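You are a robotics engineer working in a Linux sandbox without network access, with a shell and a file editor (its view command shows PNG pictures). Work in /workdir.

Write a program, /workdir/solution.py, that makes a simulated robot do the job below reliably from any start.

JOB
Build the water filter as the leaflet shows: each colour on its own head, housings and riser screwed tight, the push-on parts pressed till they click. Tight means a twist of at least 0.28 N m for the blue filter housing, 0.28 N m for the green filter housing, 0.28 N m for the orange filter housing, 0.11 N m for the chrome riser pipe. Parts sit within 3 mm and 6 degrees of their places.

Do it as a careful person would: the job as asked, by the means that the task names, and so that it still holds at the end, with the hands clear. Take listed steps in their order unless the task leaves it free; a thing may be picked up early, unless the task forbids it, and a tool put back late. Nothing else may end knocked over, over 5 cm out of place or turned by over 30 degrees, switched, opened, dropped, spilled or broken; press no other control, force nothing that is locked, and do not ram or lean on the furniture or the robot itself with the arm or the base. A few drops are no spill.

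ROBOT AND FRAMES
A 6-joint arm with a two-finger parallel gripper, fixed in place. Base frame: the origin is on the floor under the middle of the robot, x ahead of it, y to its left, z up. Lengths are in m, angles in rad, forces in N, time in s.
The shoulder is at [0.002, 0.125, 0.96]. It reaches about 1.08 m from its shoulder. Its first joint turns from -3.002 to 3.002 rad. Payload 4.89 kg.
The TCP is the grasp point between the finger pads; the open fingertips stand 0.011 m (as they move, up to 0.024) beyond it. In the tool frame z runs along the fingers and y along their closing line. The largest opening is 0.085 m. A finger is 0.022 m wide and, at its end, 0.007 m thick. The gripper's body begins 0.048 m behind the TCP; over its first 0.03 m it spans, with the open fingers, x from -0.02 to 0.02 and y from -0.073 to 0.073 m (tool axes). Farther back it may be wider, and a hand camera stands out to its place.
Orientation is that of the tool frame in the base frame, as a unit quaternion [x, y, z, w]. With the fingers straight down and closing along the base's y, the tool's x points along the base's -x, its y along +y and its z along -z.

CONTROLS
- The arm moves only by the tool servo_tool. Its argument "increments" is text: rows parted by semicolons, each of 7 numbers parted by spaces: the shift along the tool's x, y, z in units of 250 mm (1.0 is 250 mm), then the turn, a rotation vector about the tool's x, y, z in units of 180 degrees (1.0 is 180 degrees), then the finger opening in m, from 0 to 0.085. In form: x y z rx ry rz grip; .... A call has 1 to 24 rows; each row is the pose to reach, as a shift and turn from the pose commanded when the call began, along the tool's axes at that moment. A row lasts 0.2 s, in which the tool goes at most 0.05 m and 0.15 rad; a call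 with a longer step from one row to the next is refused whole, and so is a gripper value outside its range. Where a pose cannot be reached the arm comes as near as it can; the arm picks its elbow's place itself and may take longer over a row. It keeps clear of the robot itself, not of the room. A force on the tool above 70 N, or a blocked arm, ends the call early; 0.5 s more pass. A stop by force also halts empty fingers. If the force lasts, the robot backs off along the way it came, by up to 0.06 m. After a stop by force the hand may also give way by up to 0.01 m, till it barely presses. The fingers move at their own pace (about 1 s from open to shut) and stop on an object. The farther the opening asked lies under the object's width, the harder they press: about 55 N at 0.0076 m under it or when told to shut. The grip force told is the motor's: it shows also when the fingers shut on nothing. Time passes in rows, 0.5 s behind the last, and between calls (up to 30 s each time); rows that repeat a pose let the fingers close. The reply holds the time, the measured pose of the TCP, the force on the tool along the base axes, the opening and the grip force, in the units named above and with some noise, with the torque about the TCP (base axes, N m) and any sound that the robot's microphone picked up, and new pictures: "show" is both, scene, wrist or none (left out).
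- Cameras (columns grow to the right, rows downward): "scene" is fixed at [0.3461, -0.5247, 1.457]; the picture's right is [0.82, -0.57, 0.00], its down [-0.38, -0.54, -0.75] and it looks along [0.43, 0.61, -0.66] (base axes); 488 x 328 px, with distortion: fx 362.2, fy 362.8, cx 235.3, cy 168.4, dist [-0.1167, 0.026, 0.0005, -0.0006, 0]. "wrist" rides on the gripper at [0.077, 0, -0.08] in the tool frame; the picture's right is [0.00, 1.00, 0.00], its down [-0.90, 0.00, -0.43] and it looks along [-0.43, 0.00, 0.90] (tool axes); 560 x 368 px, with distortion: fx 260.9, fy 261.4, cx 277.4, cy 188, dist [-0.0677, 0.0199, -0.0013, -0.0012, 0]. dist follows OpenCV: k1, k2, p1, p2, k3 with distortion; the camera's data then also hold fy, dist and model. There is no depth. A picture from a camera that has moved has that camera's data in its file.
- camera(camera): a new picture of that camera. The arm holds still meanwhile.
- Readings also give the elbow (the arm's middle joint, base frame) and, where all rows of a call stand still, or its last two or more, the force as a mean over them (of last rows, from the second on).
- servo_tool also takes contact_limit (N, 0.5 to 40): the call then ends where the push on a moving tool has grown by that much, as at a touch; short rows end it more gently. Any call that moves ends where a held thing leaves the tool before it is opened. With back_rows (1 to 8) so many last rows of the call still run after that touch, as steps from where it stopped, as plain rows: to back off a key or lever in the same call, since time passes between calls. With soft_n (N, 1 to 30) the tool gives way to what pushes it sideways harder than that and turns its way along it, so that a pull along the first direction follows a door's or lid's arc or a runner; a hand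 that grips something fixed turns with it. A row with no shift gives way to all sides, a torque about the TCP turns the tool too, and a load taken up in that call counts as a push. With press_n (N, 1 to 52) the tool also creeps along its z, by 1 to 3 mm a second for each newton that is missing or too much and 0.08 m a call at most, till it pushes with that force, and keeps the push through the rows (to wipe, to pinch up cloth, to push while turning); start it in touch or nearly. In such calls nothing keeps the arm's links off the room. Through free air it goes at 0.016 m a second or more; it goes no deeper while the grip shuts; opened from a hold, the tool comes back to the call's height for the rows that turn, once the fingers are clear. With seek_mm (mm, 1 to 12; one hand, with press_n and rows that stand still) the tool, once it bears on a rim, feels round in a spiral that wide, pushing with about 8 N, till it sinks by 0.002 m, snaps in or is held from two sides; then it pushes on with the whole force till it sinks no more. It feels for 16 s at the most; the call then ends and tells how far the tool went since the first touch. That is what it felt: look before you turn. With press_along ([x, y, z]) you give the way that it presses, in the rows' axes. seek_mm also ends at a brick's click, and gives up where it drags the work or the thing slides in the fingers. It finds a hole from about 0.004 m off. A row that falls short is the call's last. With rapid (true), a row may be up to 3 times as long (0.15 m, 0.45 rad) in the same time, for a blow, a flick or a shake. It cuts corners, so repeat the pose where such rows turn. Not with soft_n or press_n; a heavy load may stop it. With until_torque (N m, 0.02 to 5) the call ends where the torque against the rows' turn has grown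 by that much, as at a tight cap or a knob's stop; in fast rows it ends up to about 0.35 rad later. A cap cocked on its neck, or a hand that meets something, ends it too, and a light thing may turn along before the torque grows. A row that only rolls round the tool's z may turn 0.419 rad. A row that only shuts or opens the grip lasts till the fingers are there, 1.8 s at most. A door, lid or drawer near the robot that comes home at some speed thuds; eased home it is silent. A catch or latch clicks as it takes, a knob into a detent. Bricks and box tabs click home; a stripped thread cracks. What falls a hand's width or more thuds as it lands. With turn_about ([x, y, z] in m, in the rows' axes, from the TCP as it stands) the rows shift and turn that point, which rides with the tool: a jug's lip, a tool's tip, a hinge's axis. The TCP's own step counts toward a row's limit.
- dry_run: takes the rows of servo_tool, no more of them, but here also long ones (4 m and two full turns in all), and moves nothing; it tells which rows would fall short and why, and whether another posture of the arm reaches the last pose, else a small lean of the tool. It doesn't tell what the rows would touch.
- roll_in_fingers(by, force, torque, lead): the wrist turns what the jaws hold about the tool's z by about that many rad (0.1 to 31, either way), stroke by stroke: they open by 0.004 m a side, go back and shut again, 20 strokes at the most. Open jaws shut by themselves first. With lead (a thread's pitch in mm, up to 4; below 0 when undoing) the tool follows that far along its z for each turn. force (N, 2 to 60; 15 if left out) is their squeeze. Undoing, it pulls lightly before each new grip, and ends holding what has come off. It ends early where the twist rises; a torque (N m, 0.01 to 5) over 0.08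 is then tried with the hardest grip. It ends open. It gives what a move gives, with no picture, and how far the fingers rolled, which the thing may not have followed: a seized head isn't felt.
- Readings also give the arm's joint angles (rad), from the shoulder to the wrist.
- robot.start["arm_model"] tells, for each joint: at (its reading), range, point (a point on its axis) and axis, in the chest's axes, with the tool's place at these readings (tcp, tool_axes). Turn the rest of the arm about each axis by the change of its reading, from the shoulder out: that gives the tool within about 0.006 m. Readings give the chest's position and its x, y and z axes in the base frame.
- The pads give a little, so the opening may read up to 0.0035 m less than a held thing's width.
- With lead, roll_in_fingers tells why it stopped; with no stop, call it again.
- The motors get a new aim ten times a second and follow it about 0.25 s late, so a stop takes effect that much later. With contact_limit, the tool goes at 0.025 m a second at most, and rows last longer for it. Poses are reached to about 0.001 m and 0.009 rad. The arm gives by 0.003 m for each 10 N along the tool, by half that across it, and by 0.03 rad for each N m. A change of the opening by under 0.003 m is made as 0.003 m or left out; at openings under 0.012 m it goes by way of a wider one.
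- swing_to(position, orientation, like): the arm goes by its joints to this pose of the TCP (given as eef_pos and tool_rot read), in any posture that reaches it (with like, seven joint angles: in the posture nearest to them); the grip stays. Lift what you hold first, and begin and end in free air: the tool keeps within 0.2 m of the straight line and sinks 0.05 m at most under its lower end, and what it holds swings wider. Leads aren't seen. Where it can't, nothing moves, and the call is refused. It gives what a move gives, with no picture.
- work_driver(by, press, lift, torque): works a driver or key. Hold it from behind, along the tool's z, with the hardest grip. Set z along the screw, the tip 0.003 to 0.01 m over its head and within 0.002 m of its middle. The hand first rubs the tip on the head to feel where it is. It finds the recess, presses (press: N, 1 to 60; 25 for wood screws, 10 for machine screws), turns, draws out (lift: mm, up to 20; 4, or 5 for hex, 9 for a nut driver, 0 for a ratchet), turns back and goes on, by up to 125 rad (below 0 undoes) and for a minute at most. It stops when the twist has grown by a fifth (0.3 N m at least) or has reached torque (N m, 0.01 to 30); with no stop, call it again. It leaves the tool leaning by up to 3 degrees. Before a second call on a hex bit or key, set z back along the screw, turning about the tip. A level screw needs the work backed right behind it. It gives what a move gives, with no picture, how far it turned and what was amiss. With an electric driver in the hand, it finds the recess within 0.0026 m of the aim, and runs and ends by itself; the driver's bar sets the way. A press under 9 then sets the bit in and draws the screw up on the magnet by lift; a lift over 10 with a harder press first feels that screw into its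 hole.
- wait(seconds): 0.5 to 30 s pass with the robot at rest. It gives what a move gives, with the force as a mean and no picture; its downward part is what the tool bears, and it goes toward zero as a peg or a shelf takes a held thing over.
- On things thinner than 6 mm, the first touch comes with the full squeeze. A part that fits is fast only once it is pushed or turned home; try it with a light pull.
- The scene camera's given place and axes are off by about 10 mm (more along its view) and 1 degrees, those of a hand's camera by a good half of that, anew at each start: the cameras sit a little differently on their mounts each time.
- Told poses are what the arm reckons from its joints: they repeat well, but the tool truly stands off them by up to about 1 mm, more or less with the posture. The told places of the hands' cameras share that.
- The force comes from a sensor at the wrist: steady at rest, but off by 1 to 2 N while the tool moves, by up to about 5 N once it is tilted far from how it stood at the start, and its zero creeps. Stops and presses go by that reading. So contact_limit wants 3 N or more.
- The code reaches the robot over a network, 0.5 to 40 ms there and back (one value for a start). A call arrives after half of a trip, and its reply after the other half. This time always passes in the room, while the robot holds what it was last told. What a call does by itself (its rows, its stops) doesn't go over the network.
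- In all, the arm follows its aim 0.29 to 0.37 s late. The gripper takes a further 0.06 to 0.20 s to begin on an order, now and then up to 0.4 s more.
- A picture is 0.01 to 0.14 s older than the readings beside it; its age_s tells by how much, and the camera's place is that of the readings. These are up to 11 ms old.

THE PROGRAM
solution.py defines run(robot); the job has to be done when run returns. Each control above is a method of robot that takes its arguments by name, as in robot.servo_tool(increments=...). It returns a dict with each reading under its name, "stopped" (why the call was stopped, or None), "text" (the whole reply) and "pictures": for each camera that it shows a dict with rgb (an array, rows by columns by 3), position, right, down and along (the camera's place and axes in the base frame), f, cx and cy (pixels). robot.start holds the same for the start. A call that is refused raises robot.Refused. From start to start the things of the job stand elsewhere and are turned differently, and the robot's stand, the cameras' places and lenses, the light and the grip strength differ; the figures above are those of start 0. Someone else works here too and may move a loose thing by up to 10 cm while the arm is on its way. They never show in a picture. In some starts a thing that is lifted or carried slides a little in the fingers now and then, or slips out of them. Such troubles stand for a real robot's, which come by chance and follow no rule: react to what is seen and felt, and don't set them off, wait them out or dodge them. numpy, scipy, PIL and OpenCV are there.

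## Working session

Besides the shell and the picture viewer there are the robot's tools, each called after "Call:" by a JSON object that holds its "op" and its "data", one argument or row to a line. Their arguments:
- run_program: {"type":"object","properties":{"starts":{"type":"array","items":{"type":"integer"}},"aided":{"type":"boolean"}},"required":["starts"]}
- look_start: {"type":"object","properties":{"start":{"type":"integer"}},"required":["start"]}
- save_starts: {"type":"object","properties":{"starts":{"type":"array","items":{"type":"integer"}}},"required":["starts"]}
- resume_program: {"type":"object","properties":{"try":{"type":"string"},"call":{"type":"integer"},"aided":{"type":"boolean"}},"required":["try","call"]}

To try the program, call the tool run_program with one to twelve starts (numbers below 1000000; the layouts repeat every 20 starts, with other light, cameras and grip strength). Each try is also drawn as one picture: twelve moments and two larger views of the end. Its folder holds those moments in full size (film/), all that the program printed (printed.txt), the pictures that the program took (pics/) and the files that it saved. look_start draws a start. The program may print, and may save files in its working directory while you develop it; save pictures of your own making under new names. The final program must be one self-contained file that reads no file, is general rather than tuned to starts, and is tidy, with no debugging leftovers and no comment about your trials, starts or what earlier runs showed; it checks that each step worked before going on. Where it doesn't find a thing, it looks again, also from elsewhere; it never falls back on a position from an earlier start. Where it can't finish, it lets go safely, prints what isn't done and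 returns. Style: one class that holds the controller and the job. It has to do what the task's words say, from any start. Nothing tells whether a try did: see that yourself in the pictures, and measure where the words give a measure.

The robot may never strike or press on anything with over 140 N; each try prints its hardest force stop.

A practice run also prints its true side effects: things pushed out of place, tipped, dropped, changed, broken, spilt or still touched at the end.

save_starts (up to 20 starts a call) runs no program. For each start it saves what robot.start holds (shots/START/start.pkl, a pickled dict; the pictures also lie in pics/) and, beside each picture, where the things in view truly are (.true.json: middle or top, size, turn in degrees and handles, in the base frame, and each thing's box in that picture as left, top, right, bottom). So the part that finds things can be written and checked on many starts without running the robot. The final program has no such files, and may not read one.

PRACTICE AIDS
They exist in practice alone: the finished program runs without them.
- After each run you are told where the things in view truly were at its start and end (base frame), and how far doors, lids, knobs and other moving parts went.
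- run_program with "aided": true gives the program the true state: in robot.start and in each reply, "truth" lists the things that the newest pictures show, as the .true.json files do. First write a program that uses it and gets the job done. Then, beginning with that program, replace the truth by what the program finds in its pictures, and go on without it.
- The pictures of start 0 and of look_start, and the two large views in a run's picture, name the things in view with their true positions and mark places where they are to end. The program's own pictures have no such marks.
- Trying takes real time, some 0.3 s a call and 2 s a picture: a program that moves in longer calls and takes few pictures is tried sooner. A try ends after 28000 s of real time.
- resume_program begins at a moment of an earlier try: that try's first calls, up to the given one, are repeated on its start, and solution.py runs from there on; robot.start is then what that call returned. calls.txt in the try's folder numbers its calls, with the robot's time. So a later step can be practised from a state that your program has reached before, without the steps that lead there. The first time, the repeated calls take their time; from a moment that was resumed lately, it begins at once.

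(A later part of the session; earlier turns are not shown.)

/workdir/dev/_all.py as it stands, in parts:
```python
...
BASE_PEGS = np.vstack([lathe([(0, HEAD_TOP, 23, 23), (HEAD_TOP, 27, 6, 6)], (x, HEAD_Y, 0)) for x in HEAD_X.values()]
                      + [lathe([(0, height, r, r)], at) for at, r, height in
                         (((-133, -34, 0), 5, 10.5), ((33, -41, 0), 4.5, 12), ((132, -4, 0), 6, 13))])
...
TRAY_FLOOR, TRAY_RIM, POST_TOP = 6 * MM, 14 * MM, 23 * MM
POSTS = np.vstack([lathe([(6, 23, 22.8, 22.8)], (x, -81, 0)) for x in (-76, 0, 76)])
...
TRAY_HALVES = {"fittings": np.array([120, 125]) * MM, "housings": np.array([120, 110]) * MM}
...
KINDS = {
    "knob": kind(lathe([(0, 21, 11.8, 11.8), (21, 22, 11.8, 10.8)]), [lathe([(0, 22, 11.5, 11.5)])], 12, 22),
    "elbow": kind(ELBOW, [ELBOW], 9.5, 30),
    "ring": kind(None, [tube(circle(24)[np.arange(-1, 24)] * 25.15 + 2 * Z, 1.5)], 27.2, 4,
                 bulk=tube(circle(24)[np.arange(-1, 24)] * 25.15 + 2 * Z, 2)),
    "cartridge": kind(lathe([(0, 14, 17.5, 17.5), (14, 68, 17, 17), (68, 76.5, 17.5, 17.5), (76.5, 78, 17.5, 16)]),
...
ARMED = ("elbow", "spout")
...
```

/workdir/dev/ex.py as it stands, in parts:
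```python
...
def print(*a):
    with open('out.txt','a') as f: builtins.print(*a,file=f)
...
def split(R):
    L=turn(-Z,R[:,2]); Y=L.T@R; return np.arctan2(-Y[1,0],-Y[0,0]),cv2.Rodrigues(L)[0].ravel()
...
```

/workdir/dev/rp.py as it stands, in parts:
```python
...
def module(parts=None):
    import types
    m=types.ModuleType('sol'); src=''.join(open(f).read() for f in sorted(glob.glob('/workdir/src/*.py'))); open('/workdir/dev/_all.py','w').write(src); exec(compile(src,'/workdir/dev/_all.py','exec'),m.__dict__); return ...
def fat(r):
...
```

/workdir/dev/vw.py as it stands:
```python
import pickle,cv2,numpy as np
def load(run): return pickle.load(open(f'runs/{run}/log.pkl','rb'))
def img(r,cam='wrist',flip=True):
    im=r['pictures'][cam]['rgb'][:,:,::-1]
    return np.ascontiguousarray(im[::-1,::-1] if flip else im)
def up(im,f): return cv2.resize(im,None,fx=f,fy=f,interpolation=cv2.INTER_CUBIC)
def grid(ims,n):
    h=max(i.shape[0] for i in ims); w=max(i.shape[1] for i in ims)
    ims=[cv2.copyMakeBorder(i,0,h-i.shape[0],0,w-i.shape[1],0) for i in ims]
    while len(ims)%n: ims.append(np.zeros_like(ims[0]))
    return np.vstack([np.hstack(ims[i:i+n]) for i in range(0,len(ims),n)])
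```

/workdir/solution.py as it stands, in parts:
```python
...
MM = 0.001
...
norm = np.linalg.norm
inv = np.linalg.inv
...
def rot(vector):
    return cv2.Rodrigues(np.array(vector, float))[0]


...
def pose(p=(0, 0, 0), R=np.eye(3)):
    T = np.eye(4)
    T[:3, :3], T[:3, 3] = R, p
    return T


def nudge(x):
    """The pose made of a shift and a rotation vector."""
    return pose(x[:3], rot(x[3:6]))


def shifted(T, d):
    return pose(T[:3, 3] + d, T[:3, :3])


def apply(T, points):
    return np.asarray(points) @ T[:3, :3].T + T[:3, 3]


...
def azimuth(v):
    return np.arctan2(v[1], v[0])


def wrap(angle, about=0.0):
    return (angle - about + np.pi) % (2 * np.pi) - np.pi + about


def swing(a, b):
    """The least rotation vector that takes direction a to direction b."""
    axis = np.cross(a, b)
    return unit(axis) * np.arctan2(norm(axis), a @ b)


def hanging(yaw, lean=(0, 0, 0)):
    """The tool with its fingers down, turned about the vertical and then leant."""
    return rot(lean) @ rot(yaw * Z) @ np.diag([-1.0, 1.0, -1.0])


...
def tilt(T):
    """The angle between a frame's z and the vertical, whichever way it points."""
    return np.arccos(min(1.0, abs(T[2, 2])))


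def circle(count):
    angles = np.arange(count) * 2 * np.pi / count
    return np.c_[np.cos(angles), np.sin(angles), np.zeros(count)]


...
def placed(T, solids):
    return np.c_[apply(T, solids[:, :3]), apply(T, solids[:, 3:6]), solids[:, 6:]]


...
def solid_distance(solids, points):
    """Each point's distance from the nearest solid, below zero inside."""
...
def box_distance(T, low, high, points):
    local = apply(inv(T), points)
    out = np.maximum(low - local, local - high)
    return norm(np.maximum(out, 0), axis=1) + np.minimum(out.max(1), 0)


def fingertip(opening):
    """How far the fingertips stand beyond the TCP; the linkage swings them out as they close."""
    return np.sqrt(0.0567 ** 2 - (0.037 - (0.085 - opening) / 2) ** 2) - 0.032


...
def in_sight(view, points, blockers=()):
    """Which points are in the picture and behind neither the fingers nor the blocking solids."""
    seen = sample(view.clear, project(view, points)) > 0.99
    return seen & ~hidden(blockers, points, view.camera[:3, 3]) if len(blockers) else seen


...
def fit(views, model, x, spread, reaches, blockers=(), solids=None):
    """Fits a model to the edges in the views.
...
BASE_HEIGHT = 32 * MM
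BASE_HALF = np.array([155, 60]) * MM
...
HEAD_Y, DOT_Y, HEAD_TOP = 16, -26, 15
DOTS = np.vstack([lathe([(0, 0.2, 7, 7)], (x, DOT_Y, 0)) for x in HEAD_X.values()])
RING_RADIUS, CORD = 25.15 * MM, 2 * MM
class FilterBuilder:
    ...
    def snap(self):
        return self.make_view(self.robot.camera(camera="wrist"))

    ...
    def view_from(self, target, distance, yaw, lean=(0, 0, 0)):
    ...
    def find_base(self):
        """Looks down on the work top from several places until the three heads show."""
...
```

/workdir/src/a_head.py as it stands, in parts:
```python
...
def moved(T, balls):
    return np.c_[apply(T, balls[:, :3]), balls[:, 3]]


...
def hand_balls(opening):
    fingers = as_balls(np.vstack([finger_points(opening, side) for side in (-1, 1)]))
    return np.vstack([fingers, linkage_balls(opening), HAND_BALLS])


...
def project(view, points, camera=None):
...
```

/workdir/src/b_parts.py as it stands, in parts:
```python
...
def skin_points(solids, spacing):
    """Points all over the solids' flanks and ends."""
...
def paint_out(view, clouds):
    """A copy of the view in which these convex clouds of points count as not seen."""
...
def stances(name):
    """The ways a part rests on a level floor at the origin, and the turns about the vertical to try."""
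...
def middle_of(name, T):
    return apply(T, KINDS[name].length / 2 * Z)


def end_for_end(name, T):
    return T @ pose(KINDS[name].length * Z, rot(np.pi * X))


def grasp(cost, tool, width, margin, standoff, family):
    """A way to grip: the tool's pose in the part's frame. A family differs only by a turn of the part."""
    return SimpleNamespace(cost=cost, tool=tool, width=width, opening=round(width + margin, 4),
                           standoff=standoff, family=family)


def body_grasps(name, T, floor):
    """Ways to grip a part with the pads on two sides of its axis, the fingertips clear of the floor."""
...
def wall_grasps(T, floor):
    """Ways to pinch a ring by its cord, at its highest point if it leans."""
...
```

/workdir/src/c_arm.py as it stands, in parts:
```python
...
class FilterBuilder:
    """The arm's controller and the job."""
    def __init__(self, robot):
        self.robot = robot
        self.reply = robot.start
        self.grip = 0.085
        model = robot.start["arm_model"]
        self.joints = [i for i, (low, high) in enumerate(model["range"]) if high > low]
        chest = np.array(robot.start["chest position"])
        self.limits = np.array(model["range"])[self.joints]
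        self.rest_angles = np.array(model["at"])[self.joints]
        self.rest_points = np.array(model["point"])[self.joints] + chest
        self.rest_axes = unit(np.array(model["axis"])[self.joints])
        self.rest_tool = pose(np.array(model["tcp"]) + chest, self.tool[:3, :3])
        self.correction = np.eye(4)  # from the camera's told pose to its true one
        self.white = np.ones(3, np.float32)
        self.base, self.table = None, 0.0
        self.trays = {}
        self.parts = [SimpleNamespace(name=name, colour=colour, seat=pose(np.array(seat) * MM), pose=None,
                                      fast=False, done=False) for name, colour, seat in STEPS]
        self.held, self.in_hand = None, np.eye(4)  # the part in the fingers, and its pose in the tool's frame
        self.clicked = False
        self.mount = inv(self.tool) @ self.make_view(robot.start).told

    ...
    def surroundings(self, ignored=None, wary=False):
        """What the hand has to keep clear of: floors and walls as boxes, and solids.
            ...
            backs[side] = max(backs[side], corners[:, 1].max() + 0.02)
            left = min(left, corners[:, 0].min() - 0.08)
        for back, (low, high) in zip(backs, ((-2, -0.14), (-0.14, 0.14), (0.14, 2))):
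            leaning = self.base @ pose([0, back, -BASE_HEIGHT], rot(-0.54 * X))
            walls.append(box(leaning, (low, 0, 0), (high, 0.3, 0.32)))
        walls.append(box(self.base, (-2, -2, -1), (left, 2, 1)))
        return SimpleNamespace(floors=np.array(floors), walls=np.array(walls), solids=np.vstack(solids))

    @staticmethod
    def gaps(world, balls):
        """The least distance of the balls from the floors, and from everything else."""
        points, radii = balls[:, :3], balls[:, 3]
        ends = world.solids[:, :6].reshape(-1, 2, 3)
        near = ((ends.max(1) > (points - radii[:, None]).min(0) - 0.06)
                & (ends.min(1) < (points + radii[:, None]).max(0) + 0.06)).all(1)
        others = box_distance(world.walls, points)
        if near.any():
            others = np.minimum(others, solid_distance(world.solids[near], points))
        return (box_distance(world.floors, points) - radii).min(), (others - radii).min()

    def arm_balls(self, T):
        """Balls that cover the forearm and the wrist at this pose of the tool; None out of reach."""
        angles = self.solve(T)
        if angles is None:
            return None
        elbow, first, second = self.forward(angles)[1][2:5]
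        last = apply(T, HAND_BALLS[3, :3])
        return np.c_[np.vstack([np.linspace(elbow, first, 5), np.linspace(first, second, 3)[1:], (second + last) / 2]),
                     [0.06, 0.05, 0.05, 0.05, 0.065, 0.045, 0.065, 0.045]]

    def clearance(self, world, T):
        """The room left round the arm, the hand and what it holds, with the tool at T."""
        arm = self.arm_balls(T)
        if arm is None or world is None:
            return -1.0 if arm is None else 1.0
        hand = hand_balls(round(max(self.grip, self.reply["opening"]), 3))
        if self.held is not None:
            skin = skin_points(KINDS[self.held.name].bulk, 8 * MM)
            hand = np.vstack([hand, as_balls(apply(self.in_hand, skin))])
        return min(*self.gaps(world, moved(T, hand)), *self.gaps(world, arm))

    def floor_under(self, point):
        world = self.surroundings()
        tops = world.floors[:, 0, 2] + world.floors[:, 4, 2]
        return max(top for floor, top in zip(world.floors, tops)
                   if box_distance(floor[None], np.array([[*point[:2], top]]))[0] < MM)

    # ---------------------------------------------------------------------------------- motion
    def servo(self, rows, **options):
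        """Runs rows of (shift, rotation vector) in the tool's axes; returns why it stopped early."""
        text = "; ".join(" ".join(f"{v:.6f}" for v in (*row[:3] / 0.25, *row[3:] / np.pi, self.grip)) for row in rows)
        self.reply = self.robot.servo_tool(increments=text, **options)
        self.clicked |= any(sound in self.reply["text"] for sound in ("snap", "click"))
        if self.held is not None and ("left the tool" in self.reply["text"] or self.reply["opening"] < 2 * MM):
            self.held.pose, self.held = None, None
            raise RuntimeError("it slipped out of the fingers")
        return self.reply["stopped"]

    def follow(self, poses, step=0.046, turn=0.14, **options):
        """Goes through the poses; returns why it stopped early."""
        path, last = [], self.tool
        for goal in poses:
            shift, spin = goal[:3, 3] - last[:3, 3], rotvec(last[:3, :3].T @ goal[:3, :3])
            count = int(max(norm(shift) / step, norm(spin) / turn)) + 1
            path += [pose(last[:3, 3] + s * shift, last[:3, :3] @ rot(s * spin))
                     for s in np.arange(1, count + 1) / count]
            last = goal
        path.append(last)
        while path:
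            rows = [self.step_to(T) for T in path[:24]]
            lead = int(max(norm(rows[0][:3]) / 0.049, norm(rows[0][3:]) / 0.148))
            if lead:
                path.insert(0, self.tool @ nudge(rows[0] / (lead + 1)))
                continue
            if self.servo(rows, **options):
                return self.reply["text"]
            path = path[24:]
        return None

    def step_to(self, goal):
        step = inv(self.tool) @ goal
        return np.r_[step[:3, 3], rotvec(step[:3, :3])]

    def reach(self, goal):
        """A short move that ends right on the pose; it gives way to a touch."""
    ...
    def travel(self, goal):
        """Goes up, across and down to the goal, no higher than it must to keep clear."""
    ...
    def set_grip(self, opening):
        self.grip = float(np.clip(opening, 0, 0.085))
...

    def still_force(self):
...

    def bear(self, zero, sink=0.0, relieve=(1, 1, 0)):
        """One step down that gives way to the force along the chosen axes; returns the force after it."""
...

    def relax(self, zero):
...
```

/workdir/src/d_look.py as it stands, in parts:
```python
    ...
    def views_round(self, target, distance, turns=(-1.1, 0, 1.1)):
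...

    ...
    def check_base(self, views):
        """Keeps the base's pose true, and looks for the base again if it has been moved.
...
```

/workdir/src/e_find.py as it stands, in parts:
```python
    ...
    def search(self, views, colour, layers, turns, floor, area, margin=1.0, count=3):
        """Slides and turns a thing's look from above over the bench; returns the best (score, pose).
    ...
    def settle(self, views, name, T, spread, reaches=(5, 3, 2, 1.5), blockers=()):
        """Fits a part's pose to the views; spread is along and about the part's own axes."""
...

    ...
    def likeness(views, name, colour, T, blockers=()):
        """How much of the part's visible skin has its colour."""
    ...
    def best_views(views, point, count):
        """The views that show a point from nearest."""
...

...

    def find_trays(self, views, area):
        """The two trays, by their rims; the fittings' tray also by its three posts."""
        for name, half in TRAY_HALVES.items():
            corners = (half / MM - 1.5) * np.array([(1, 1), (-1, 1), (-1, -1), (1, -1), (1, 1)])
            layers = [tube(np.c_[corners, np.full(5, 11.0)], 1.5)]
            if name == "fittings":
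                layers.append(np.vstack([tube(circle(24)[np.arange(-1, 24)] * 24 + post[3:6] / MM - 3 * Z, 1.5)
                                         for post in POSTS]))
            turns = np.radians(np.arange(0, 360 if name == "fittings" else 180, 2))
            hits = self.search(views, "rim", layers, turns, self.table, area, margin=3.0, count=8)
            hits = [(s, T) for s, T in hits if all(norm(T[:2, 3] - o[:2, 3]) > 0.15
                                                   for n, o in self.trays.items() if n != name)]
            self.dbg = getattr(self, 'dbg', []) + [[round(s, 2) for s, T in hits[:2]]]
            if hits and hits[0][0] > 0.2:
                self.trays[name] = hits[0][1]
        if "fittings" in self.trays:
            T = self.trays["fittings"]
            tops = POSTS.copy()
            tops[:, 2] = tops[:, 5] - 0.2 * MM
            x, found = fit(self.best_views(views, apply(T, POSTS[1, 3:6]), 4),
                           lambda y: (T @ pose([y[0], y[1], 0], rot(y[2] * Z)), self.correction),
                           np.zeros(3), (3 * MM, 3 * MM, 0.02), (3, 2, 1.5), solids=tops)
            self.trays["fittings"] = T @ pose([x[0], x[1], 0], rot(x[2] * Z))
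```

```bash
cd /workdir && rm -rf .git && python - <<'E'
e=open('src/e_find.py').read()
i=e.index("    @staticmethod\n    def resting_spread")
j=e.index("    def find_trays")
trays=e[j:]
trays=trays.replace("            self.dbg = getattr(self, 'dbg', []) + [[round(s, 2) for s, T in hits[:2]]]\n","            dev('tray', name, [round(s, 2) for s, T in hits[:2]])  # DEV\n")
trays=trays.replace('''        for name, half in TRAY_HALVES.items():
            corners''','''        self.trays = {}
        for name, half in TRAY_HALVES.items():
            corners''')
e=e[:i]+'''    @staticmethod
    def resting_spread(name, T):
        """How far off a guess at a resting part may be, along and about the part's own axes."""
        if name == "ring":
            return [4 * MM] * 3 + [0.15, 0.15, 1e-4]
        if tilt(T) < 0.8:
            return [4 * MM, 4 * MM, 3 * MM, 0.004, 0.004, 0.15 if name in ARMED else 1e-4]
        return [4 * MM] * 3 + ([0.1, 0.05, 0.1] if name in ARMED else [0.08, 0.08, 1e-4])

    def rate(self, views, part, T, blockers=(), spread=None, reaches=(5, 3, 2, 1.5)):
        """Fits a guess at a part's pose to the views; returns how well it shows there, and the pose."""
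        near = self.best_views(views, middle_of(part.name, T), 4)
        spread = self.resting_spread(part.name, T) if spread is None else spread
        T, edges = self.settle(near, part.name, T, spread, reaches, blockers)
        return edges * self.likeness(near, part.name, part.colour, T, blockers), T

    def guesses(self, views, part, floors, area, count):
        """Poses at which the views seem to show the part, each with the strength of its match."""
        for floor, (stance, turns) in itertools.product(floors, stances(part.name)):
            layers = [placed(stance, patch) for patch in KINDS[part.name].patches]
            if stance[2, 2] > 0.5 and part.name in ("cartridge", "housing"):
                layers = layers[-1:]
            margin = 2.0 if part.colour == "chrome" else 1.0
            for score, T in self.search(views, part.colour, layers, turns, floor, area, margin, count):
                if score > 0.12:
                    yield score, T @ stance

    @staticmethod
    def bulk(part):
        return placed(part.pose, KINDS[part.name].bulk)

    def without(self, views, parts):
        """The views with these parts painted out."""
        clouds = [skin_points(solid[None], 5 * MM) for p in parts if p.pose is not None for solid in self.bulk(p)]
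        return [paint_out(view, clouds) for view in views]

    def is_free(self, part, T):
        """Whether the part could be at T without running through another."""
        core = apply(T, KINDS[part.name].patches[0][:, :6].reshape(-1, 2, 3).mean(1))
        least = CORD if part.name == "ring" else KINDS[part.name].radius / 2
        others = self.blockers(part)
        return not len(others) or solid_distance(others, core).min() > least

    def locate(self, views, wanted, area, on_base=False):
        """Sets the poses of those wanted parts that show in the area."""
        if on_base:
            covered = [skin_points(solid[None], 5 * MM) for solid in placed(self.base, np.vstack([BASE_PEGS, DOTS]))]
        else:
            covered = [apply(self.base, list(itertools.product(*np.outer(BASE_HALF, (-1, 1)), (-BASE_HEIGHT, 0.012))))]
        views = self.without([paint_out(view, covered) for view in views], self.parts)
        wanted = sorted(wanted, key=lambda p: PLAINEST_FIRST.index(p.name))
        for (name, _), group in itertools.groupby(wanted, lambda p: (p.name, p.colour)):
            group = list(group)
            floors = [self.base[2, 3] if on_base else self.table + 4 * MM]
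            if name == "ring":
                floors.append(floors[0] + 13 * MM)
            found = []
            for match, T in self.guesses(views, group[0], floors, area, len(group) + (4 if name in ARMED else 2)):
                score, T = self.rate(views, group[0], T)
                found.append((score * np.sqrt(match), T))
            for part in group:
                score, T = max((f for f in found if self.is_free(part, f[1])), key=lambda f: f[0], default=(0, None))
                dev("  found", name, part.colour, "%.2f" % score, off(self, part, T))  # DEV
                if score > 0.07:
                    part.pose = T
                    views = self.without(views, [part])

'''+trays+'''
    def survey(self, variant=0):
        """Looks over the whole bench for the trays and the loose parts; each variant from other places."""
        loose = [p for p in self.parts if not p.done]
        for part in loose:
            part.pose = None
        self.set_grip(0.085)
        self.check_base([self.view_from(apply(self.base, DOTS[1, :3]), 0.3, azimuth(self.base[:3, 1]))])
        yaw = azimuth(self.base[:3, 1]) + (0, 0.5, -0.5)[variant % 3]
        xs, rows = np.linspace(-0.38, 0.38, 6), (-0.11, 0.05) if variant == 0 else (-0.2, -0.06, 0.08)
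        spots = [apply(self.base, [x, y, -BASE_HEIGHT]) for k, y in enumerate(rows) for x in xs[::(-1) ** k]]
        views = [self.view_from(spot, 0.33, yaw) for spot in spots]
        area = (self.base[:3, 3], 0.56, 0.27 if variant == 0 else 0.34)
        self.find_trays(views, area)
        for T in self.trays.values():
            for y in (-0.03, 0.07):
                views += self.views_round(T[:3, 3] + y * self.base[:3, 1], 0.28, (-1.0, 0, 1.0) if y > 0 else (0,))
        self.locate(views, loose, area)
        missing = [p for p in loose if p.pose is None]
        if missing:
            views += self.views_round(self.base[:3, 3], 0.28)
            self.locate(views, missing, (self.base[:3, 3], 0.17, 0.08), on_base=True)

    def recognise(self, views, part):
        """Sets a part's pose from close views of where it was; False if it isn't there."""
        name, middle, blockers = part.name, middle_of(part.name, part.pose), self.blockers(part)
        if norm((apply(inv(self.base), middle) - part.seat[:3, 3])[:2]) < 8 * MM and tilt(part.pose) < 0.5:
            self.check_base(views)
            blockers = np.vstack([self.blockers(part), placed(self.base, BASE_PEGS[:6] if name == "ring" else DOTS)])
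            tries = [part.pose, self.base @ part.seat]
            if name == "ring":
                tries += [shifted(tries[1], height * Z) for height in (5 * MM, 10 * MM, 15 * MM)]
            spread = None if name == "ring" else [2 * MM, 2 * MM, 3 * MM, 0.02, 0.02, 0.1 if name in ARMED else 1e-4]
            rated = [self.rate(views, part, T, blockers, spread) for T in tries]
        else:
            others = [p for p in self.parts if p is not part]
            found = self.guesses(self.without(views, others), part, [self.floor_under(middle)], (middle, 0.05, 0.05), 3)
            tries = [part.pose] + [T for _, T in found]
            if name not in ARMED:
                tries += [end_for_end(name, T) for T in tries if tilt(T) > 0.8]
            rated = [self.rate(views, part, T, blockers) for T in tries]
        score, T = max((r for r in rated if self.is_free(part, r[1])), key=lambda r: r[0], default=(0, None))
        dev("  seen", name, [round(r[0], 2) for r in rated], off(self, part, T))  # DEV
        part.pose = T if score > 0.08 else None
        return part.pose is not None

    def inspect(self, part):
        """Finds a part from close by, and looks over the whole bench when it isn't where it was."""
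        for variant in (0, 1, 2, None):
            if part.pose is not None:
                self.grip = 0.085
                views = self.views_round(middle_of(part.name, part.pose), 0.17 + KINDS[part.name].length / 2)
                if self.recognise(views, part):
                    self.refresh_neighbours(views, part)
                    return views
            if variant is not None:
                self.survey(variant)
        raise LookupError(f"the {part.colour} {part.name} is nowhere to be seen")

    def refresh_neighbours(self, views, part):
        skin = skin_points(self.bulk(part), 8 * MM)
        for other in self.parts:
            if other is not part and other.pose is not None and not other.done:
                if solid_distance(self.bulk(other), skin).min() < 0.03:
                    score, T = self.rate(views, other, other.pose, self.blockers(other))
                    if score > 0.1:
                        other.pose = T
'''
open('src/e_find.py','w').write(e)

open('src/f_plan.py','w').write('''
    # ------------------------------------------------------------------------------- planning
    def crowding(self, world, T, way, rise, on_floor):
        """A cost for how tight it is to come to and leave the tool's pose T; inf if it can't be done."""
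        shut, wide, back = hand_balls(round(way.width, 4)), hand_balls(way.opening), T @ pose(-way.standoff * Z)
        sweep = [moved(T @ pose(-share * way.standoff * Z), wide) for share in (0, 0.3, 0.65, 1)]
        sweep += [moved(shifted(back, 0.04 * Z), wide), moved(T, shut), moved(shifted(T, 0.02 * Z), shut)]
        floor, room = self.gaps(world, np.vstack(sweep))
        room = room if on_floor else min(room, floor + MM)
        if floor < 0.1 * MM or room < -MM:
            return np.inf
        for P in (shifted(T, rise * Z), back, T):
            arm = self.arm_balls(P)
            if arm is None:
                return np.inf
            room = min(room, min(self.gaps(world, arm)) - 0.01)
        return max(5 - room / MM, 0) ** 2 / 2 if room > -MM else np.inf

    @staticmethod
    def spares(name, way):
        """Whether the hand touches the part nowhere but with its pads."""
        sweep = [moved(way.tool, hand_balls(round(way.width + 4 * MM, 4)))]
        sweep += [moved(way.tool @ pose(-back * Z), hand_balls(way.opening)) for back in (0, 0.012, 0.025)]
        balls = np.vstack(sweep)
        return name == "ring" or (solid_distance(KINDS[name].bulk, balls[:, :3]) - balls[:, 3]).min() > 0.8 * MM

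    def best_placing(self, world, name, way, goal, on_floor):
        """The cost and the tool's pose of the best way to bring a grasped part to its goal."""
        turns = [0.0] if name in ARMED else np.arange(12) * np.pi / 6 - azimuth(way.tool[:3, 1])
        tools = [goal @ pose(R=rot(turn * Z)) @ way.tool for turn in turns]
        best = np.inf, None
        for cost, T in sorted(((0.5 * (1 + T[:3, 0] @ self.base[:3, 1]), T) for T in tools), key=lambda c: c[0]):
            if cost < best[0] and T[2, 2] < -0.25:
                cost += self.crowding(world, T, way, 0.04 if on_floor else KINDS[name].entry + 0.04, on_floor)
                best = min(best, (cost, T), key=lambda c: c[0])
        return best

    def plan(self, part, start, goal=None, ways=None, on_floor=False, limit=24.0):
        """The cheapest grasp that serves both at the start and at the goal, or None."""
        if ways is None:
            floor = self.floor_under(middle_of(part.name, start))
            ways = wall_grasps(start, floor) if part.name == "ring" else body_grasps(part.name, start, floor)
        world, placings, best, patience = self.surroundings(part), {}, None, 1500
        for way in sorted(ways, key=lambda w: w.cost):
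            if way.cost >= limit or patience <= 0:
                break
            if way.cost + placings.get(way.family, (0,))[0] >= limit:
                continue
            patience -= 1 if best is None else 4
            cost = way.cost + self.crowding(world, start @ way.tool, way, 0.03, True)
            if cost >= limit or not self.spares(part.name, way):
                continue
            if way.family not in placings:
                placings[way.family] = (0.0, start @ way.tool) if goal is None else self.best_placing(
                    world, part.name, way, goal, on_floor)
            more, tool = placings[way.family]
            if cost + more < limit:
                limit = cost + more
                best = SimpleNamespace(**vars(way), total=limit, goal=tool @ inv(way.tool))
        return best

    def free_spot(self, part):
        """The roomiest place to lay a part down: in a tray, or before the base."""
        spots = [apply(self.base, [x, -0.115, -BASE_HEIGHT]) for x in (-0.08, 0, 0.08)]
        spots += [apply(T, [x, y, TRAY_FLOOR]) for T in self.trays.values()
                  for x in np.linspace(-0.06, 0.06, 7) for y in np.linspace(-0.04, 0.04, 5)]
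        world, spots = self.surroundings(part), np.array(spots)
        above = spots + 5 * MM * Z
        room = np.minimum(solid_distance(world.solids, above), box_distance(world.walls, above))
        room = np.minimum(room, box_distance(world.floors[1:2], above))
        return spots[np.argmax(np.minimum(room, 0.07) - 0.03 * norm(spots - part.pose[:3, 3], axis=1))]

    def plan_detour(self, part, limit):
        """A plan to lay the part down elsewhere, turned so that it can then be taken to its seat."""
        spot, best = self.free_spot(part), None
        rests = [stance for stance, _ in stances(part.name)]
        rests = rests[:1] if part.pose[2, 2] > 0.9 else sorted(rests[1:], key=lambda s: -s[2, :3] @ part.pose[2, :3])[:1]
        for turn, rest in itertools.product((0, 0.8, -0.8, 1.6, -1.6), rests):
            laid = pose(spot, rot((azimuth(-spot) + turn) * Z)) @ rest
            onward = self.plan(part, laid, self.base @ part.seat, limit=limit)
            first = onward and self.plan(part, part.pose, shifted(laid, MM * Z), on_floor=True, limit=limit - onward.total)
            if first:
                best, limit = first, first.total + onward.total - 2
            if limit < 6:
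                break
        return best
''')

open('src/g_job.py','w').write('''
    # ------------------------------------------------------------------------------- handling
    def take(self, part, way, views):
        """Grips a part, after a last look to see that it is still there."""
        self.grip = way.opening
        self.travel(part.pose @ way.tool @ pose(-way.standoff * Z))
        view, blockers = self.snap(), self.blockers(part)
        shows = [self.likeness([v], part.name, part.colour, part.pose, blockers) for v in (view, *views)]
        dev("  last look", np.round(shows, 2))  # DEV
        if shows[0] < 0.3 * np.median(shows[1:]) and in_sight(view, middle_of(part.name, part.pose)[None], blockers)[0]:
            raise RuntimeError("it is no longer where it was")
        self.reach(part.pose @ way.tool @ pose(-0.014 * Z))
        zero = self.still_force()
        self.reach(part.pose @ way.tool)
        self.taken_from, self.in_hand = part.pose, inv(self.tool) @ part.pose
        width = self.set_grip(0)
        dev("  grip", width, way.width, np.round(self.reply["force"] - zero, 1))  # DEV
        if not -3.5 * MM < width - way.width < 2.5 * MM:
            raise RuntimeError("the fingers did not close on it as they should")
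        self.held, self.way = part, way
        return zero

    def lift(self):
        if self.follow([shifted(self.tool, 0.022 * Z)], contact_limit=12):
            raise RuntimeError("it is caught on something")

    def release(self):
        part, self.held = self.held, None
        part.pose = self.tool @ self.in_hand
        self.set_grip(self.way.opening)
        self.follow([self.tool @ pose(-self.way.standoff * Z)], step=0.012)

    def lay_down(self, goal):
        self.travel(shifted(goal @ inv(self.in_hand), 0.025 * Z))
        self.follow([shifted(self.tool, -0.028 * Z)], contact_limit=3.5)
        self.release()

    def let_go(self):
        """Frees the hand after a setback: what it holds goes back to where it came from."""
        try:
            if self.held is not None and norm(self.tool @ self.in_hand - self.taken_from) > 0.02:
                self.lift()
                self.lay_down(self.taken_from)
        except RuntimeError as trouble:
            print(f"putting it back failed: {trouble}")
        if self.held is not None:
            self.release()
        elif self.tool[2, 3] < self.table + 0.2:
            self.set_grip(max(self.grip, self.reply["opening"] + 0.008))
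            self.follow([self.tool @ pose(-0.03 * Z)], contact_limit=10)

    def check_grasp(self, view):
        """Measures how the held part sits in the fingers, which it may have slid in."""
        part, shape = self.held, KINDS[self.held.name]
        pads = pose((fingertip(self.way.width) - 6 * MM) * Z)
        tilts = (0.2, 0.1, 0.02) if part.name == "ring" else (0.004, 0.03, 0.004)
        spread = (1.5 * MM, 1.5 * MM, 1.5 * MM, *tilts, 0.05 if part.name in ARMED else 1e-4)
        blockers = self.blockers(*self.parts)

        def model(y):
            return view.tool @ pads @ nudge(y) @ inv(pads) @ self.in_hand @ pose(R=rot(y[6] * Z)), self.correction

        def attempt(shift, pitch):
            x, found = fit([view], model, [shift[0], 0, shift[2], 0, pitch, 0, 0], spread, (8, 5, 3, 2, 1.5),
                           blockers, shape.edges)
            return found * self.likeness([view], part.name, part.colour, model(x)[0]), x

        down = -view.tool[2, :3]
        score, x = attempt(0 * down, 0.0)
        dev("   in hand %.2f" % score, np.round(x * 1000, 1))  # DEV
        for slide, pitch in itertools.product((0, 5 * MM), (0, 0.12, -0.12)):
            score, x = max((score, x), (lambda s, y: (s / 1.3, y))(*attempt(slide * down, pitch)), key=lambda a: a[0])
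        if score > 0.05:
            self.in_hand = inv(view.tool) @ model(x)[0]
        dev("   in hand %.2f" % score, np.round(x * 1000, 1), off(self, part, view.tool @ self.in_hand))  # DEV

    def hover(self, goal, height, aside=(0, 0, 0)):
        """Holds the part this high over its goal on the base, by what the camera sees of both."""
        def target():
            return shifted(self.base @ goal @ inv(self.in_hand), height * Z + aside)

        self.reach(target())
        view = self.snap()
        self.check_grasp(view)
        while not self.check_base([view]):
            self.travel(target())
            view = self.snap()
        self.reach(target())

    def push(self, zero, limit):
        """Presses the held part down, giving way sideways, until it clicks or the push reaches the limit.

        Returns how high it then is above its seat.
        """
        self.clicked = False
        for _ in range(45):
            force = self.bear(zero, 1.3 * MM)
            height = (inv(self.base @ self.held.seat) @ self.tool @ self.in_hand)[2, 3]
            dev("      push %.1f" % (height / MM), np.round(force, 1), "CLICK" * self.clicked)  # DEV
            on_top = height > KINDS[self.held.name].entry - 1.5 * MM
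            if self.clicked or force[2] > (min(limit, 22) if on_top else limit):
                break
        self.relax(zero)
        return height

    def press_home(self, zero):
        """Presses a push-on part till it clicks; one that is down without a click has to bear a pull."""
        height = self.push(zero, 52)
        self.held.fast = self.clicked
        if not self.clicked and height < 2.5 * MM:
            self.held.fast = min(self.bear(zero, -MM)[2] for _ in range(3)) < -3.5
            self.relax(zero)
        return self.held.fast

    def set_on(self, part, goal):
        """Brings the held part onto its peg or thread, feeling round if it doesn't go on at once."""
        entry = KINDS[part.name].entry
        self.travel(shifted(self.base @ goal @ inv(self.in_hand), (entry + 0.04) * Z))
        if not self.check_base([self.snap()]):
            self.travel(shifted(self.base @ goal @ inv(self.in_hand), (entry + 0.04) * Z))
        if part.name == "ring":
            return self.hang_ring(goal)
        if part.name == "housing":
            self.hover(goal, entry + 8 * MM)
            entry = 12 * MM
        for aside in (np.zeros(3), np.zeros(3), *2.5 * MM * circle(6)):
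            self.hover(goal, entry + 6 * MM, aside)
            zero = self.still_force()
            self.follow([shifted(self.tool, -7 * MM * Z)], contact_limit=4)
            if self.push(zero, 7) < entry - 2.5 * MM if part.name in THREADS else self.press_home(zero):
                return self.release()
            self.follow([shifted(self.base @ goal @ inv(self.in_hand), (entry + 6 * MM) * Z)], step=5 * MM)
        raise RuntimeError("it does not go onto its seat")

    def carry(self, part, views):
        """Takes a loose part to its seat, or first lays it down where it is easier to take."""
        seat = self.base @ part.seat
        way = self.plan(part, part.pose, shifted(seat, KINDS["ring"].entry * Z) if part.name == "ring" else seat)
        detour = None
        if part.name != "ring" and (way is None or way.total > 10):
            detour = self.plan_detour(part, 40.0 if way is None else way.total - 3)
        dev("  plan", way and (round(way.total, 1), np.round(way.family, 4)), detour and (round(detour.total, 1), np.round(detour.family, 4)))  # DEV
        if not (way or detour):
            raise RuntimeError("there is no way to grip it")
        part.fast = False
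        self.take(part, detour or way, views)
        self.lift()
        if detour:
            self.lay_down(detour.goal)
        else:
            goal = inv(self.base) @ way.goal
            self.set_on(part, pose(part.seat[:3, 3], goal[:3, :3]))

    def press_in_place(self, part, views):
        """Grips a push-on part that is on its peg, turns it to face the front and presses it home."""
        way = self.plan(part, part.pose)
        if way is None:
            raise RuntimeError("there is no way to grip it")
        zero = self.take(part, way, views)
        self.relax(zero)
        if part.name in ARMED:
            self.follow([pose(part.pose[:3, 3], self.base[:3, :3]) @ inv(self.in_hand)], step=MM, turn=0.02,
                        contact_limit=12)
        if not part.fast and not self.press_home(zero):
            self.lift()
            return self.set_on(part, pose(part.seat[:3, 3], (inv(self.base) @ self.tool @ self.in_hand)[:3, :3]))
        self.release()

    def screw(self, part, views):
        """Grips a part that rests on its thread from straight above and screws it tight."""
        squeeze, twist, lead, bite = THREADS[part.name]
        shape = KINDS[part.name]
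        width = shape.holds[0].width
        part.pose = shifted(self.base @ part.seat, (part.pose[2, 3] - (self.base @ part.seat)[2, 3]) * Z)
        ways = [grasp(abs(turn), pose((shape.length - bite + fingertip(width)) * Z, hanging(np.pi / 2 + turn)),
                      width, 10 * MM, bite + 0.025, turn) for turn in np.linspace(-1.5, 1.5, 7)]
        way = self.plan(part, part.pose, ways=ways)
        if way is None:
            raise RuntimeError("there is no way to grip it")
        zero = self.take(part, way, views)
        self.push(zero, 4)
        self.held = None
        for _ in range(5):
            self.reply = self.robot.roll_in_fingers(by=12.0, force=squeeze, torque=twist, lead=lead)
            dev("  roll", self.reply.get("fingers rolled"), self.reply["stopped"], self.reply.get("heard"))  # DEV
            part.fast = "rose to the torque" in self.reply["text"]
            if part.fast:
                break
        part.pose = self.base @ part.seat
        self.set_grip(max(way.opening, self.reply["opening"]))
        self.follow([shifted(self.tool, way.standoff * Z)], step=0.012)

    # ------------------------------------------------------------------------------ the rings
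    def unseat_ring(self, ring):
        """Tips a ring off its post, so that one side of its cord stands free over the post's top."""
        ahead = self.trays.get("fittings", self.base)[:3, 1]
        centre = np.r_[middle_of("ring", ring.pose)[:2], self.table + POST_TOP - 3 * MM]
        tool = pose(centre + (fingertip(0.054) - 7 * MM) * Z, hanging(azimuth(ahead)))
        self.grip = 0.063
        self.travel(shifted(tool, 0.035 * Z))
        if self.likeness([self.snap()], "ring", "black", ring.pose) < 0.25:
            raise RuntimeError("it is no longer where it was")
        self.reach(shifted(tool, 0.015 * Z))
        self.reach(tool)
        self.set_grip(0.050)
        for back, up, pitch in ((0, 3.3 * MM, 0.157), (11 * MM, 3 * MM, 0.244)):
            goal = pose(centre - back * ahead + up * Z, rot(pitch * np.cross(ahead, Z))) @ shifted(tool, -centre)
            for _ in range(3):
                if not self.follow([goal], step=2 * MM, turn=0.04):
                    break
        self.set_grip(0.064)
        self.follow([shifted(self.tool, 0.04 * Z)])
        ring.pose = pose(centre - 11 * MM * ahead, rot(0.43 * np.cross(ahead, Z))) @ pose(-CORD * Z)

    def hang_ring(self, goal):
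        """Lets the pinched ring drop over its head from as low as the inner finger allows."""
        ring, entry = self.held, KINDS["ring"].entry
        self.hover(goal, entry + 0.012)
        tips = apply(inv(self.base @ ring.seat) @ self.tool, hand_balls(0.012)[:, :3])
        lowest = tips[norm(tips[:, :2], axis=1) < 23 * MM, 2].min()
        self.reach(shifted(self.tool, (HEAD_TOP * MM + 0.9 * MM - lowest) * Z))
        self.held = None
        self.set_grip(0.012)
        self.follow([shifted(self.tool, 0.03 * Z)], step=0.012)
        ring.pose = shifted(self.base @ ring.seat, 9 * MM * Z)

    def slide_ring(self, ring):
        """Takes a ring that hangs askew on its head by its flanks, levels it and slides it down."""
        centre, normal, seat = middle_of("ring", ring.pose), ring.pose[:3, 2], self.base @ ring.seat
        ahead = azimuth(self.base[:3, 1])
        level = hanging(ahead + (wrap(2 * (azimuth(normal) - ahead)) / 2 if tilt(ring.pose) > 0.03 else 0))
        R, tip = rot(swing(Z, normal)) @ level, fingertip(0.054)
        tool = pose(centre - (tip - 2.8 * MM) * R[:, 2], R)
        lowest = apply(tool, hand_balls(0.054)[:, :3])[:, 2].min()
        tool = shifted(tool, max(seat[2, 3] + MM - lowest, 0) * Z)
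        self.grip = 0.064
        self.travel(tool @ pose(-0.03 * Z))
        if not self.check_base([self.snap()]):
            ring.pose = self.base @ inv(seat @ inv(ring.seat)) @ ring.pose
            return
        zero = self.still_force()
        self.reach(tool)
        self.set_grip(0.046)
        self.follow([pose([*seat[:2, 3], self.tool[2, 3]], level)], step=2 * MM, turn=0.04)
        for _ in range(25):
            force = self.bear(zero, 1.5 * MM)
            dev("      slide %.1f" % ((self.tool[2, 3] - tip - seat[2, 3]) / MM), np.round(force, 1))  # DEV
            if self.tool[2, 3] - tip - seat[2, 3] < 0.8 * MM and force[2] > 8 or force[2] > 32:
                break
        self.relax(zero)
        self.set_grip(0.064)
        self.follow([shifted(self.tool, 0.035 * Z)], step=0.012)
        ring.pose = seat

    def on_post(self, ring):
        if "fittings" not in self.trays:
            return tilt(ring.pose) < 0.2 and 0.012 < ring.pose[2, 3] - self.table < 0.025
        centre = apply(inv(self.trays["fittings"]), middle_of("ring", ring.pose))
        top = centre[2] + RING_RADIUS * np.sin(tilt(ring.pose))
        return norm(POSTS[:, :2] - centre[:2], axis=1).min() < 0.012 and top < POST_TOP + 3.5 * MM

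    # -------------------------------------------------------------------------------- the job
    def misplacement(self, part):
        """How far a part is beside and above its seat, how it is tilted, and how its arm is turned."""
        T = inv(self.base @ part.seat) @ part.pose
        return (norm(T[:2, 3]), T[2, 3], np.arccos(np.clip(T[2, 2], -1, 1)),
                abs(azimuth(T[:3, 0])) if part.name in ARMED else 0.0)

    def is_home(self, part):
        beside, above, askew, turned = self.misplacement(part)
        dev("  offset", np.round([beside / MM, above / MM, np.degrees(askew), np.degrees(turned)], 1), part.fast)  # DEV
        return ((part.fast or part.name == "ring") and beside < 2.5 * MM and abs(above) < 2.2 * MM
                and askew < np.radians(4) and turned < np.radians(3.5))

    def advance(self, part, views):
        """Does whatever the part's present state calls for."""
        beside, above, askew, _ = self.misplacement(part)
        if part.name == "ring":
            if beside < 6 * MM and above < 0.015:
                return self.slide_ring(part)
            if self.on_post(part):
                return self.unseat_ring(part)
        elif beside < 4 * MM and above < min(KINDS[part.name].entry, 0.012) and askew < 0.15:
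            return self.screw(part, views) if part.name in THREADS else self.press_in_place(part, views)
        return self.carry(part, views)

    def install(self, part):
        """Looks and acts in turn until the part is seen to be home."""
        for _ in range(14):
            try:
                views = self.inspect(part)
                if self.is_home(part):
                    part.done, part.pose = True, self.base @ part.seat
                    return
                self.advance(part, views)
            except RuntimeError as trouble:
                print(f"{part.colour} {part.name}: {trouble}; trying again")
                dev("TROUBLE", trouble, self.reply["text"][-300:])  # DEV
                self.let_go()
        raise RuntimeError(f"the {part.colour} {part.name} could not be fitted")

    def withdraw(self):
        self.let_go()
        self.grip = 0.085
        self.travel(pose(self.base[:3, 3] - 0.2 * self.base[:3, 1] + 0.3 * Z, hanging(azimuth(self.base[:3, 1]))))

    def build(self):
        try:
            if self.base is None:  # DEV
              self.find_base()
              self.survey()
            for part in self.parts:
                if part.done: continue  # DEV
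                mark(self, part)  # DEV
                self.install(part)
        except (RuntimeError, LookupError) as trouble:
            print(f"stopping: {trouble}")
        if self.base is not None:
            self.withdraw()
        undone = [f"{p.colour} {p.name}" for p in self.parts if not p.done]
        print("not done: " + ", ".join(undone) if undone else "the filter is built")


def run(robot):
    FilterBuilder(robot).build()
''')
c=open('src/c_arm.py').read()
c=c.replace("        self.clicked = False\n","        self.way, self.taken_from = None, np.eye(4)  # its grasp, and where it was\n        self.clicked = False\n",1)
open('src/c_arm.py','w').write(c)
E
cat > dev/hook.py <<'E'


# ---- dev hook
import pickle as _pk, traceback as _tb, time as _time, os as _os
np.set_printoptions(suppress=True, linewidth=200, precision=4)
_S = SimpleNamespace(p=None, t0=_time.time(), truth={})
_NAMES={('cartridge','blue'):'sediment',('cartridge','green'):'carbon',('cartridge','orange'):'mineral',('housing','blue'):'blue f',('housing','green'):'green f',('housing','orange'):'orange f',('cap','red'):'cap',('ring','black'):'sealing',('knob','black'):'knob',('elbow','grey'):'elbow',('riser','chrome'):'riser',('spout','chrome'):'spout'}
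_MID={'cartridge':(0,0,.039),'housing':(0,0,.0565),'cap':(0,0,.0075),'ring':(0,0,.002),'knob':(0,0,.011),'elbow':(0,-.0075,.015),'riser':(0,0,.065),'spout':(0,-.0235,.036)}
def dev(*a):
    with open('out.txt', 'a') as f: print('%4d %4.0f' % (len(_S.p.log) - 1, _time.time() - _S.t0), *a, file=f)
def off(b, part, T):
    """our pose against the truth (aided runs)"""
    if T is None: return ''
    m = apply(T, _MID[part.name]); here = 'at %s tilt %.0f' % ((1000 * m).round().astype(int), np.degrees(np.arccos(np.clip(T[2, 2], -1, 1))))
    c = [t for r in [e[2] for e in _S.p.log if e[2].get('truth')][-22:][::-1] for t in r['truth'] if _NAMES[part.name, part.colour] in t['name']]
    if not c: return here
    last = [t for t in [e[2] for e in _S.p.log if e[2].get('truth')][-1]['truth'] if _NAMES[part.name, part.colour] in t['name']]
    t = min(last if last and part.name not in ('cap', 'ring') else c, key=lambda t: norm(m - t['centre']))
    return here + ' ERR %s true tilt %s yaw %s' % ((1000 * (m - t['centre'])).round(1), t['tilt'], t['yaw'])
def mark(b, part):
    k = [p is part for p in b.parts].index(True); dev('=====', k, part.colour, part.name)
    _pk.dump({k: v for k, v in vars(b).items() if k not in ('robot', 'reply')}, open('state%d_%d.pkl' % (k, len(_S.p.log) - 1), 'wb'))
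class _Proxy:
    def __init__(s, robot):
        s.r = robot; s.start = robot.start; s.Refused = robot.Refused; s.log = [('start', {}, s.slim(robot.start))]
    def slim(s, r):
        r = dict(r)
        if r.get('pictures'):
            r['pictures'] = {k: {**v, 'rgb': cv2.imencode('.png', v['rgb'])[1]} for k, v in r['pictures'].items()}
        return r
    def __getattr__(s, name):
        def call(**kw):
            r = getattr(s.r, name)(**kw); s.log.append((name, kw, s.slim(r)))
            if 'heard' in r['text']: dev('   ', [l for l in r['text'].split('\n') if 'heard' in l])
            return r
        return call
def run(robot):
    p = _S.p = _Proxy(robot)
    try:
        if RESUME:
            b = FilterBuilder.__new__(FilterBuilder); vars(b).update(_pk.load(open(RESUME, 'rb'))); b.robot = p
            b.reply = p.wait(seconds=0.5)
        else:
            b = FilterBuilder(p)
        b.build()
    except Exception:
        dev(_tb.format_exc()); print(_tb.format_exc()[-600:])
    finally:
        dev('end'); _pk.dump(p.log, open('log.pkl', 'wb'))
E
cat > mk.sh <<'E'
#!/bin/bash
# ./mk.sh [state.pkl]  dev build;  ./mk.sh final
cd /workdir
if [ "$1" = final ]; then
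  cat src/*.py | grep -v '# DEV$' | sed 's/^              self\.\(find_base\|survey\)()/            self.\1()/' > solution.py
else
  cat src/*.py dev/hook.py > solution.py; echo "RESUME = '$1'" >> solution.py
fi
python -c "import ast;ast.parse(open('/workdir/solution.py').read())" && wc -l solution.py
E
chmod +x mk.sh; ./mk.sh
python - <<'E'
s=open('/workdir/dev/rp.py').read()
s=s.replace("exec(compile(src","m.dev=lambda *a:print(*a); m.off=lambda *a:''; m.mark=lambda *a:None; exec(compile(src")
open('/workdir/dev/rp.py','w').write(s)
E
cat > dev/t8.py <<'E'
import sys,time; sys.path.insert(0,'/workdir/dev')
from rp import *
S=module()
OLD=[('housing',c) for c in S.HEAD_X]+[('cartridge',c) for c in S.HEAD_X]+[('cap','red')]*3+[('ring','black')]*3+[('knob','black'),('riser','chrome'),('spout','chrome'),('elbow','grey')]
for s in map(int,sys.argv[1:]):
    b,V,tr=survey(S,s); b.trays,poses=pickle.load(open(f'/workdir/dev/sv/f{s}.pkl','rb')); pool=list(zip(OLD,poses))
    for p in b.parts:
        k=[i for i,(o,_) in enumerate(pool) if o==(p.name,p.colour)][0]; p.pose=pool.pop(k)[1]
    print('start',s)
    for p in b.parts:
        if p.pose is not None and p.name!='ring':
            t0=time.time(); way=b.plan(p,p.pose,b.base@p.seat); t1=time.time(); d=None
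            if way is None or way.total>10: d=b.plan_detour(p,40. if way is None else way.total-3)
            f=lambda w:w and '%.1f w%.0f pitch %d h%.0f x%.0f bite %.1f m%.0f'%(w.total,w.family[0]*1e3,w.family[1],*(1e3*np.array(w.family[2:6])))
            if way is None or way.total>4 or S.tilt(p.pose)>.3 or t1-t0>3: print('  ',p.colour,p.name,'tilt %.0f'%np.degrees(S.tilt(p.pose)),f(way),'| %.1fs'%(t1-t0),'DETOUR %s %.1fs'%(f(d),time.time()-t1) if way is None or way.total>10 else '',flush=True)
        p.done=True; p.pose=b.base@p.seat
E
timeout 550 python dev/t8.py 0 2 3
```

```text
1680 solution.py
start 0
   grey elbow tilt 88 None | 5.3s DETOUR None 31.7s
   blue cartridge tilt 89 2.8 w35 pitch 45 h45 x6 bite 7.1 m12 | 2.9s 
   red cap tilt 0 3.9 w18 pitch 0 h13 x6 bite 6.0 m12 | 3.6s 
start 2
   grey elbow tilt 89 None | 2.0s DETOUR None 29.9s
   blue cartridge tilt 90 0.5 w35 pitch 45 h66 x0 bite 11.6 m12 | 0.5s 
   red cap tilt 0 None | 15.1s DETOUR None 81.9s
   chrome spout tilt 89 2.6 w25 pitch -60 h24 x6 bite 3.4 m12 | 0.6s 
start 3
   blue cartridge tilt 90 None | 12.3s DETOUR 3.7 w35 pitch -90 h45 x0 bite 3.5 m12 4.7s
   red cap tilt 0 2.8 w18 pitch 0 h13 x-6 bite 6.0 m12 | 3.4s 
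   chrome spout tilt 90 1.2 w25 pitch 45 h24 x6 bite 9.3 m12 | 0.4s 
```

```bash
cd /workdir && cat > dev/t9.py <<'E'
import sys,time; sys.path.insert(0,'/workdir/dev')
from rp import *
S=module()
tiles=[]
for s in range(20):
    b,V,tr=survey(S,s); trays,poses=pickle.load(open(f'/workdir/dev/sv/f{s}.pkl','rb'))
    T=trays['fittings']; xs=np.linspace(-.13,.13,390); ys=np.linspace(.14,-.06,300)
    P=S.apply(T,np.stack([*np.meshgrid(xs,ys),np.full((300,390),.014)],-1))
    v=b.best_views(V,S.apply(T,[0,.06,0]),1)[0]
    im=cv2.remap(np.uint8(v.image),np.float32(S.project(v,P)),None,cv2.INTER_CUBIC)[...,::-1].copy()
    im=np.uint8(np.clip(im*(170/np.median(im)),0,255)); cv2.putText(im,str(s),(5,20),0,.7,(0,0,255),2); tiles.append(im)
cv2.imwrite('/workdir/v/tr.png',np.vstack([np.hstack(tiles[i:i+5]) for i in range(0,20,5)]))
E
python dev/t9.py
```

```text
(no output)
```

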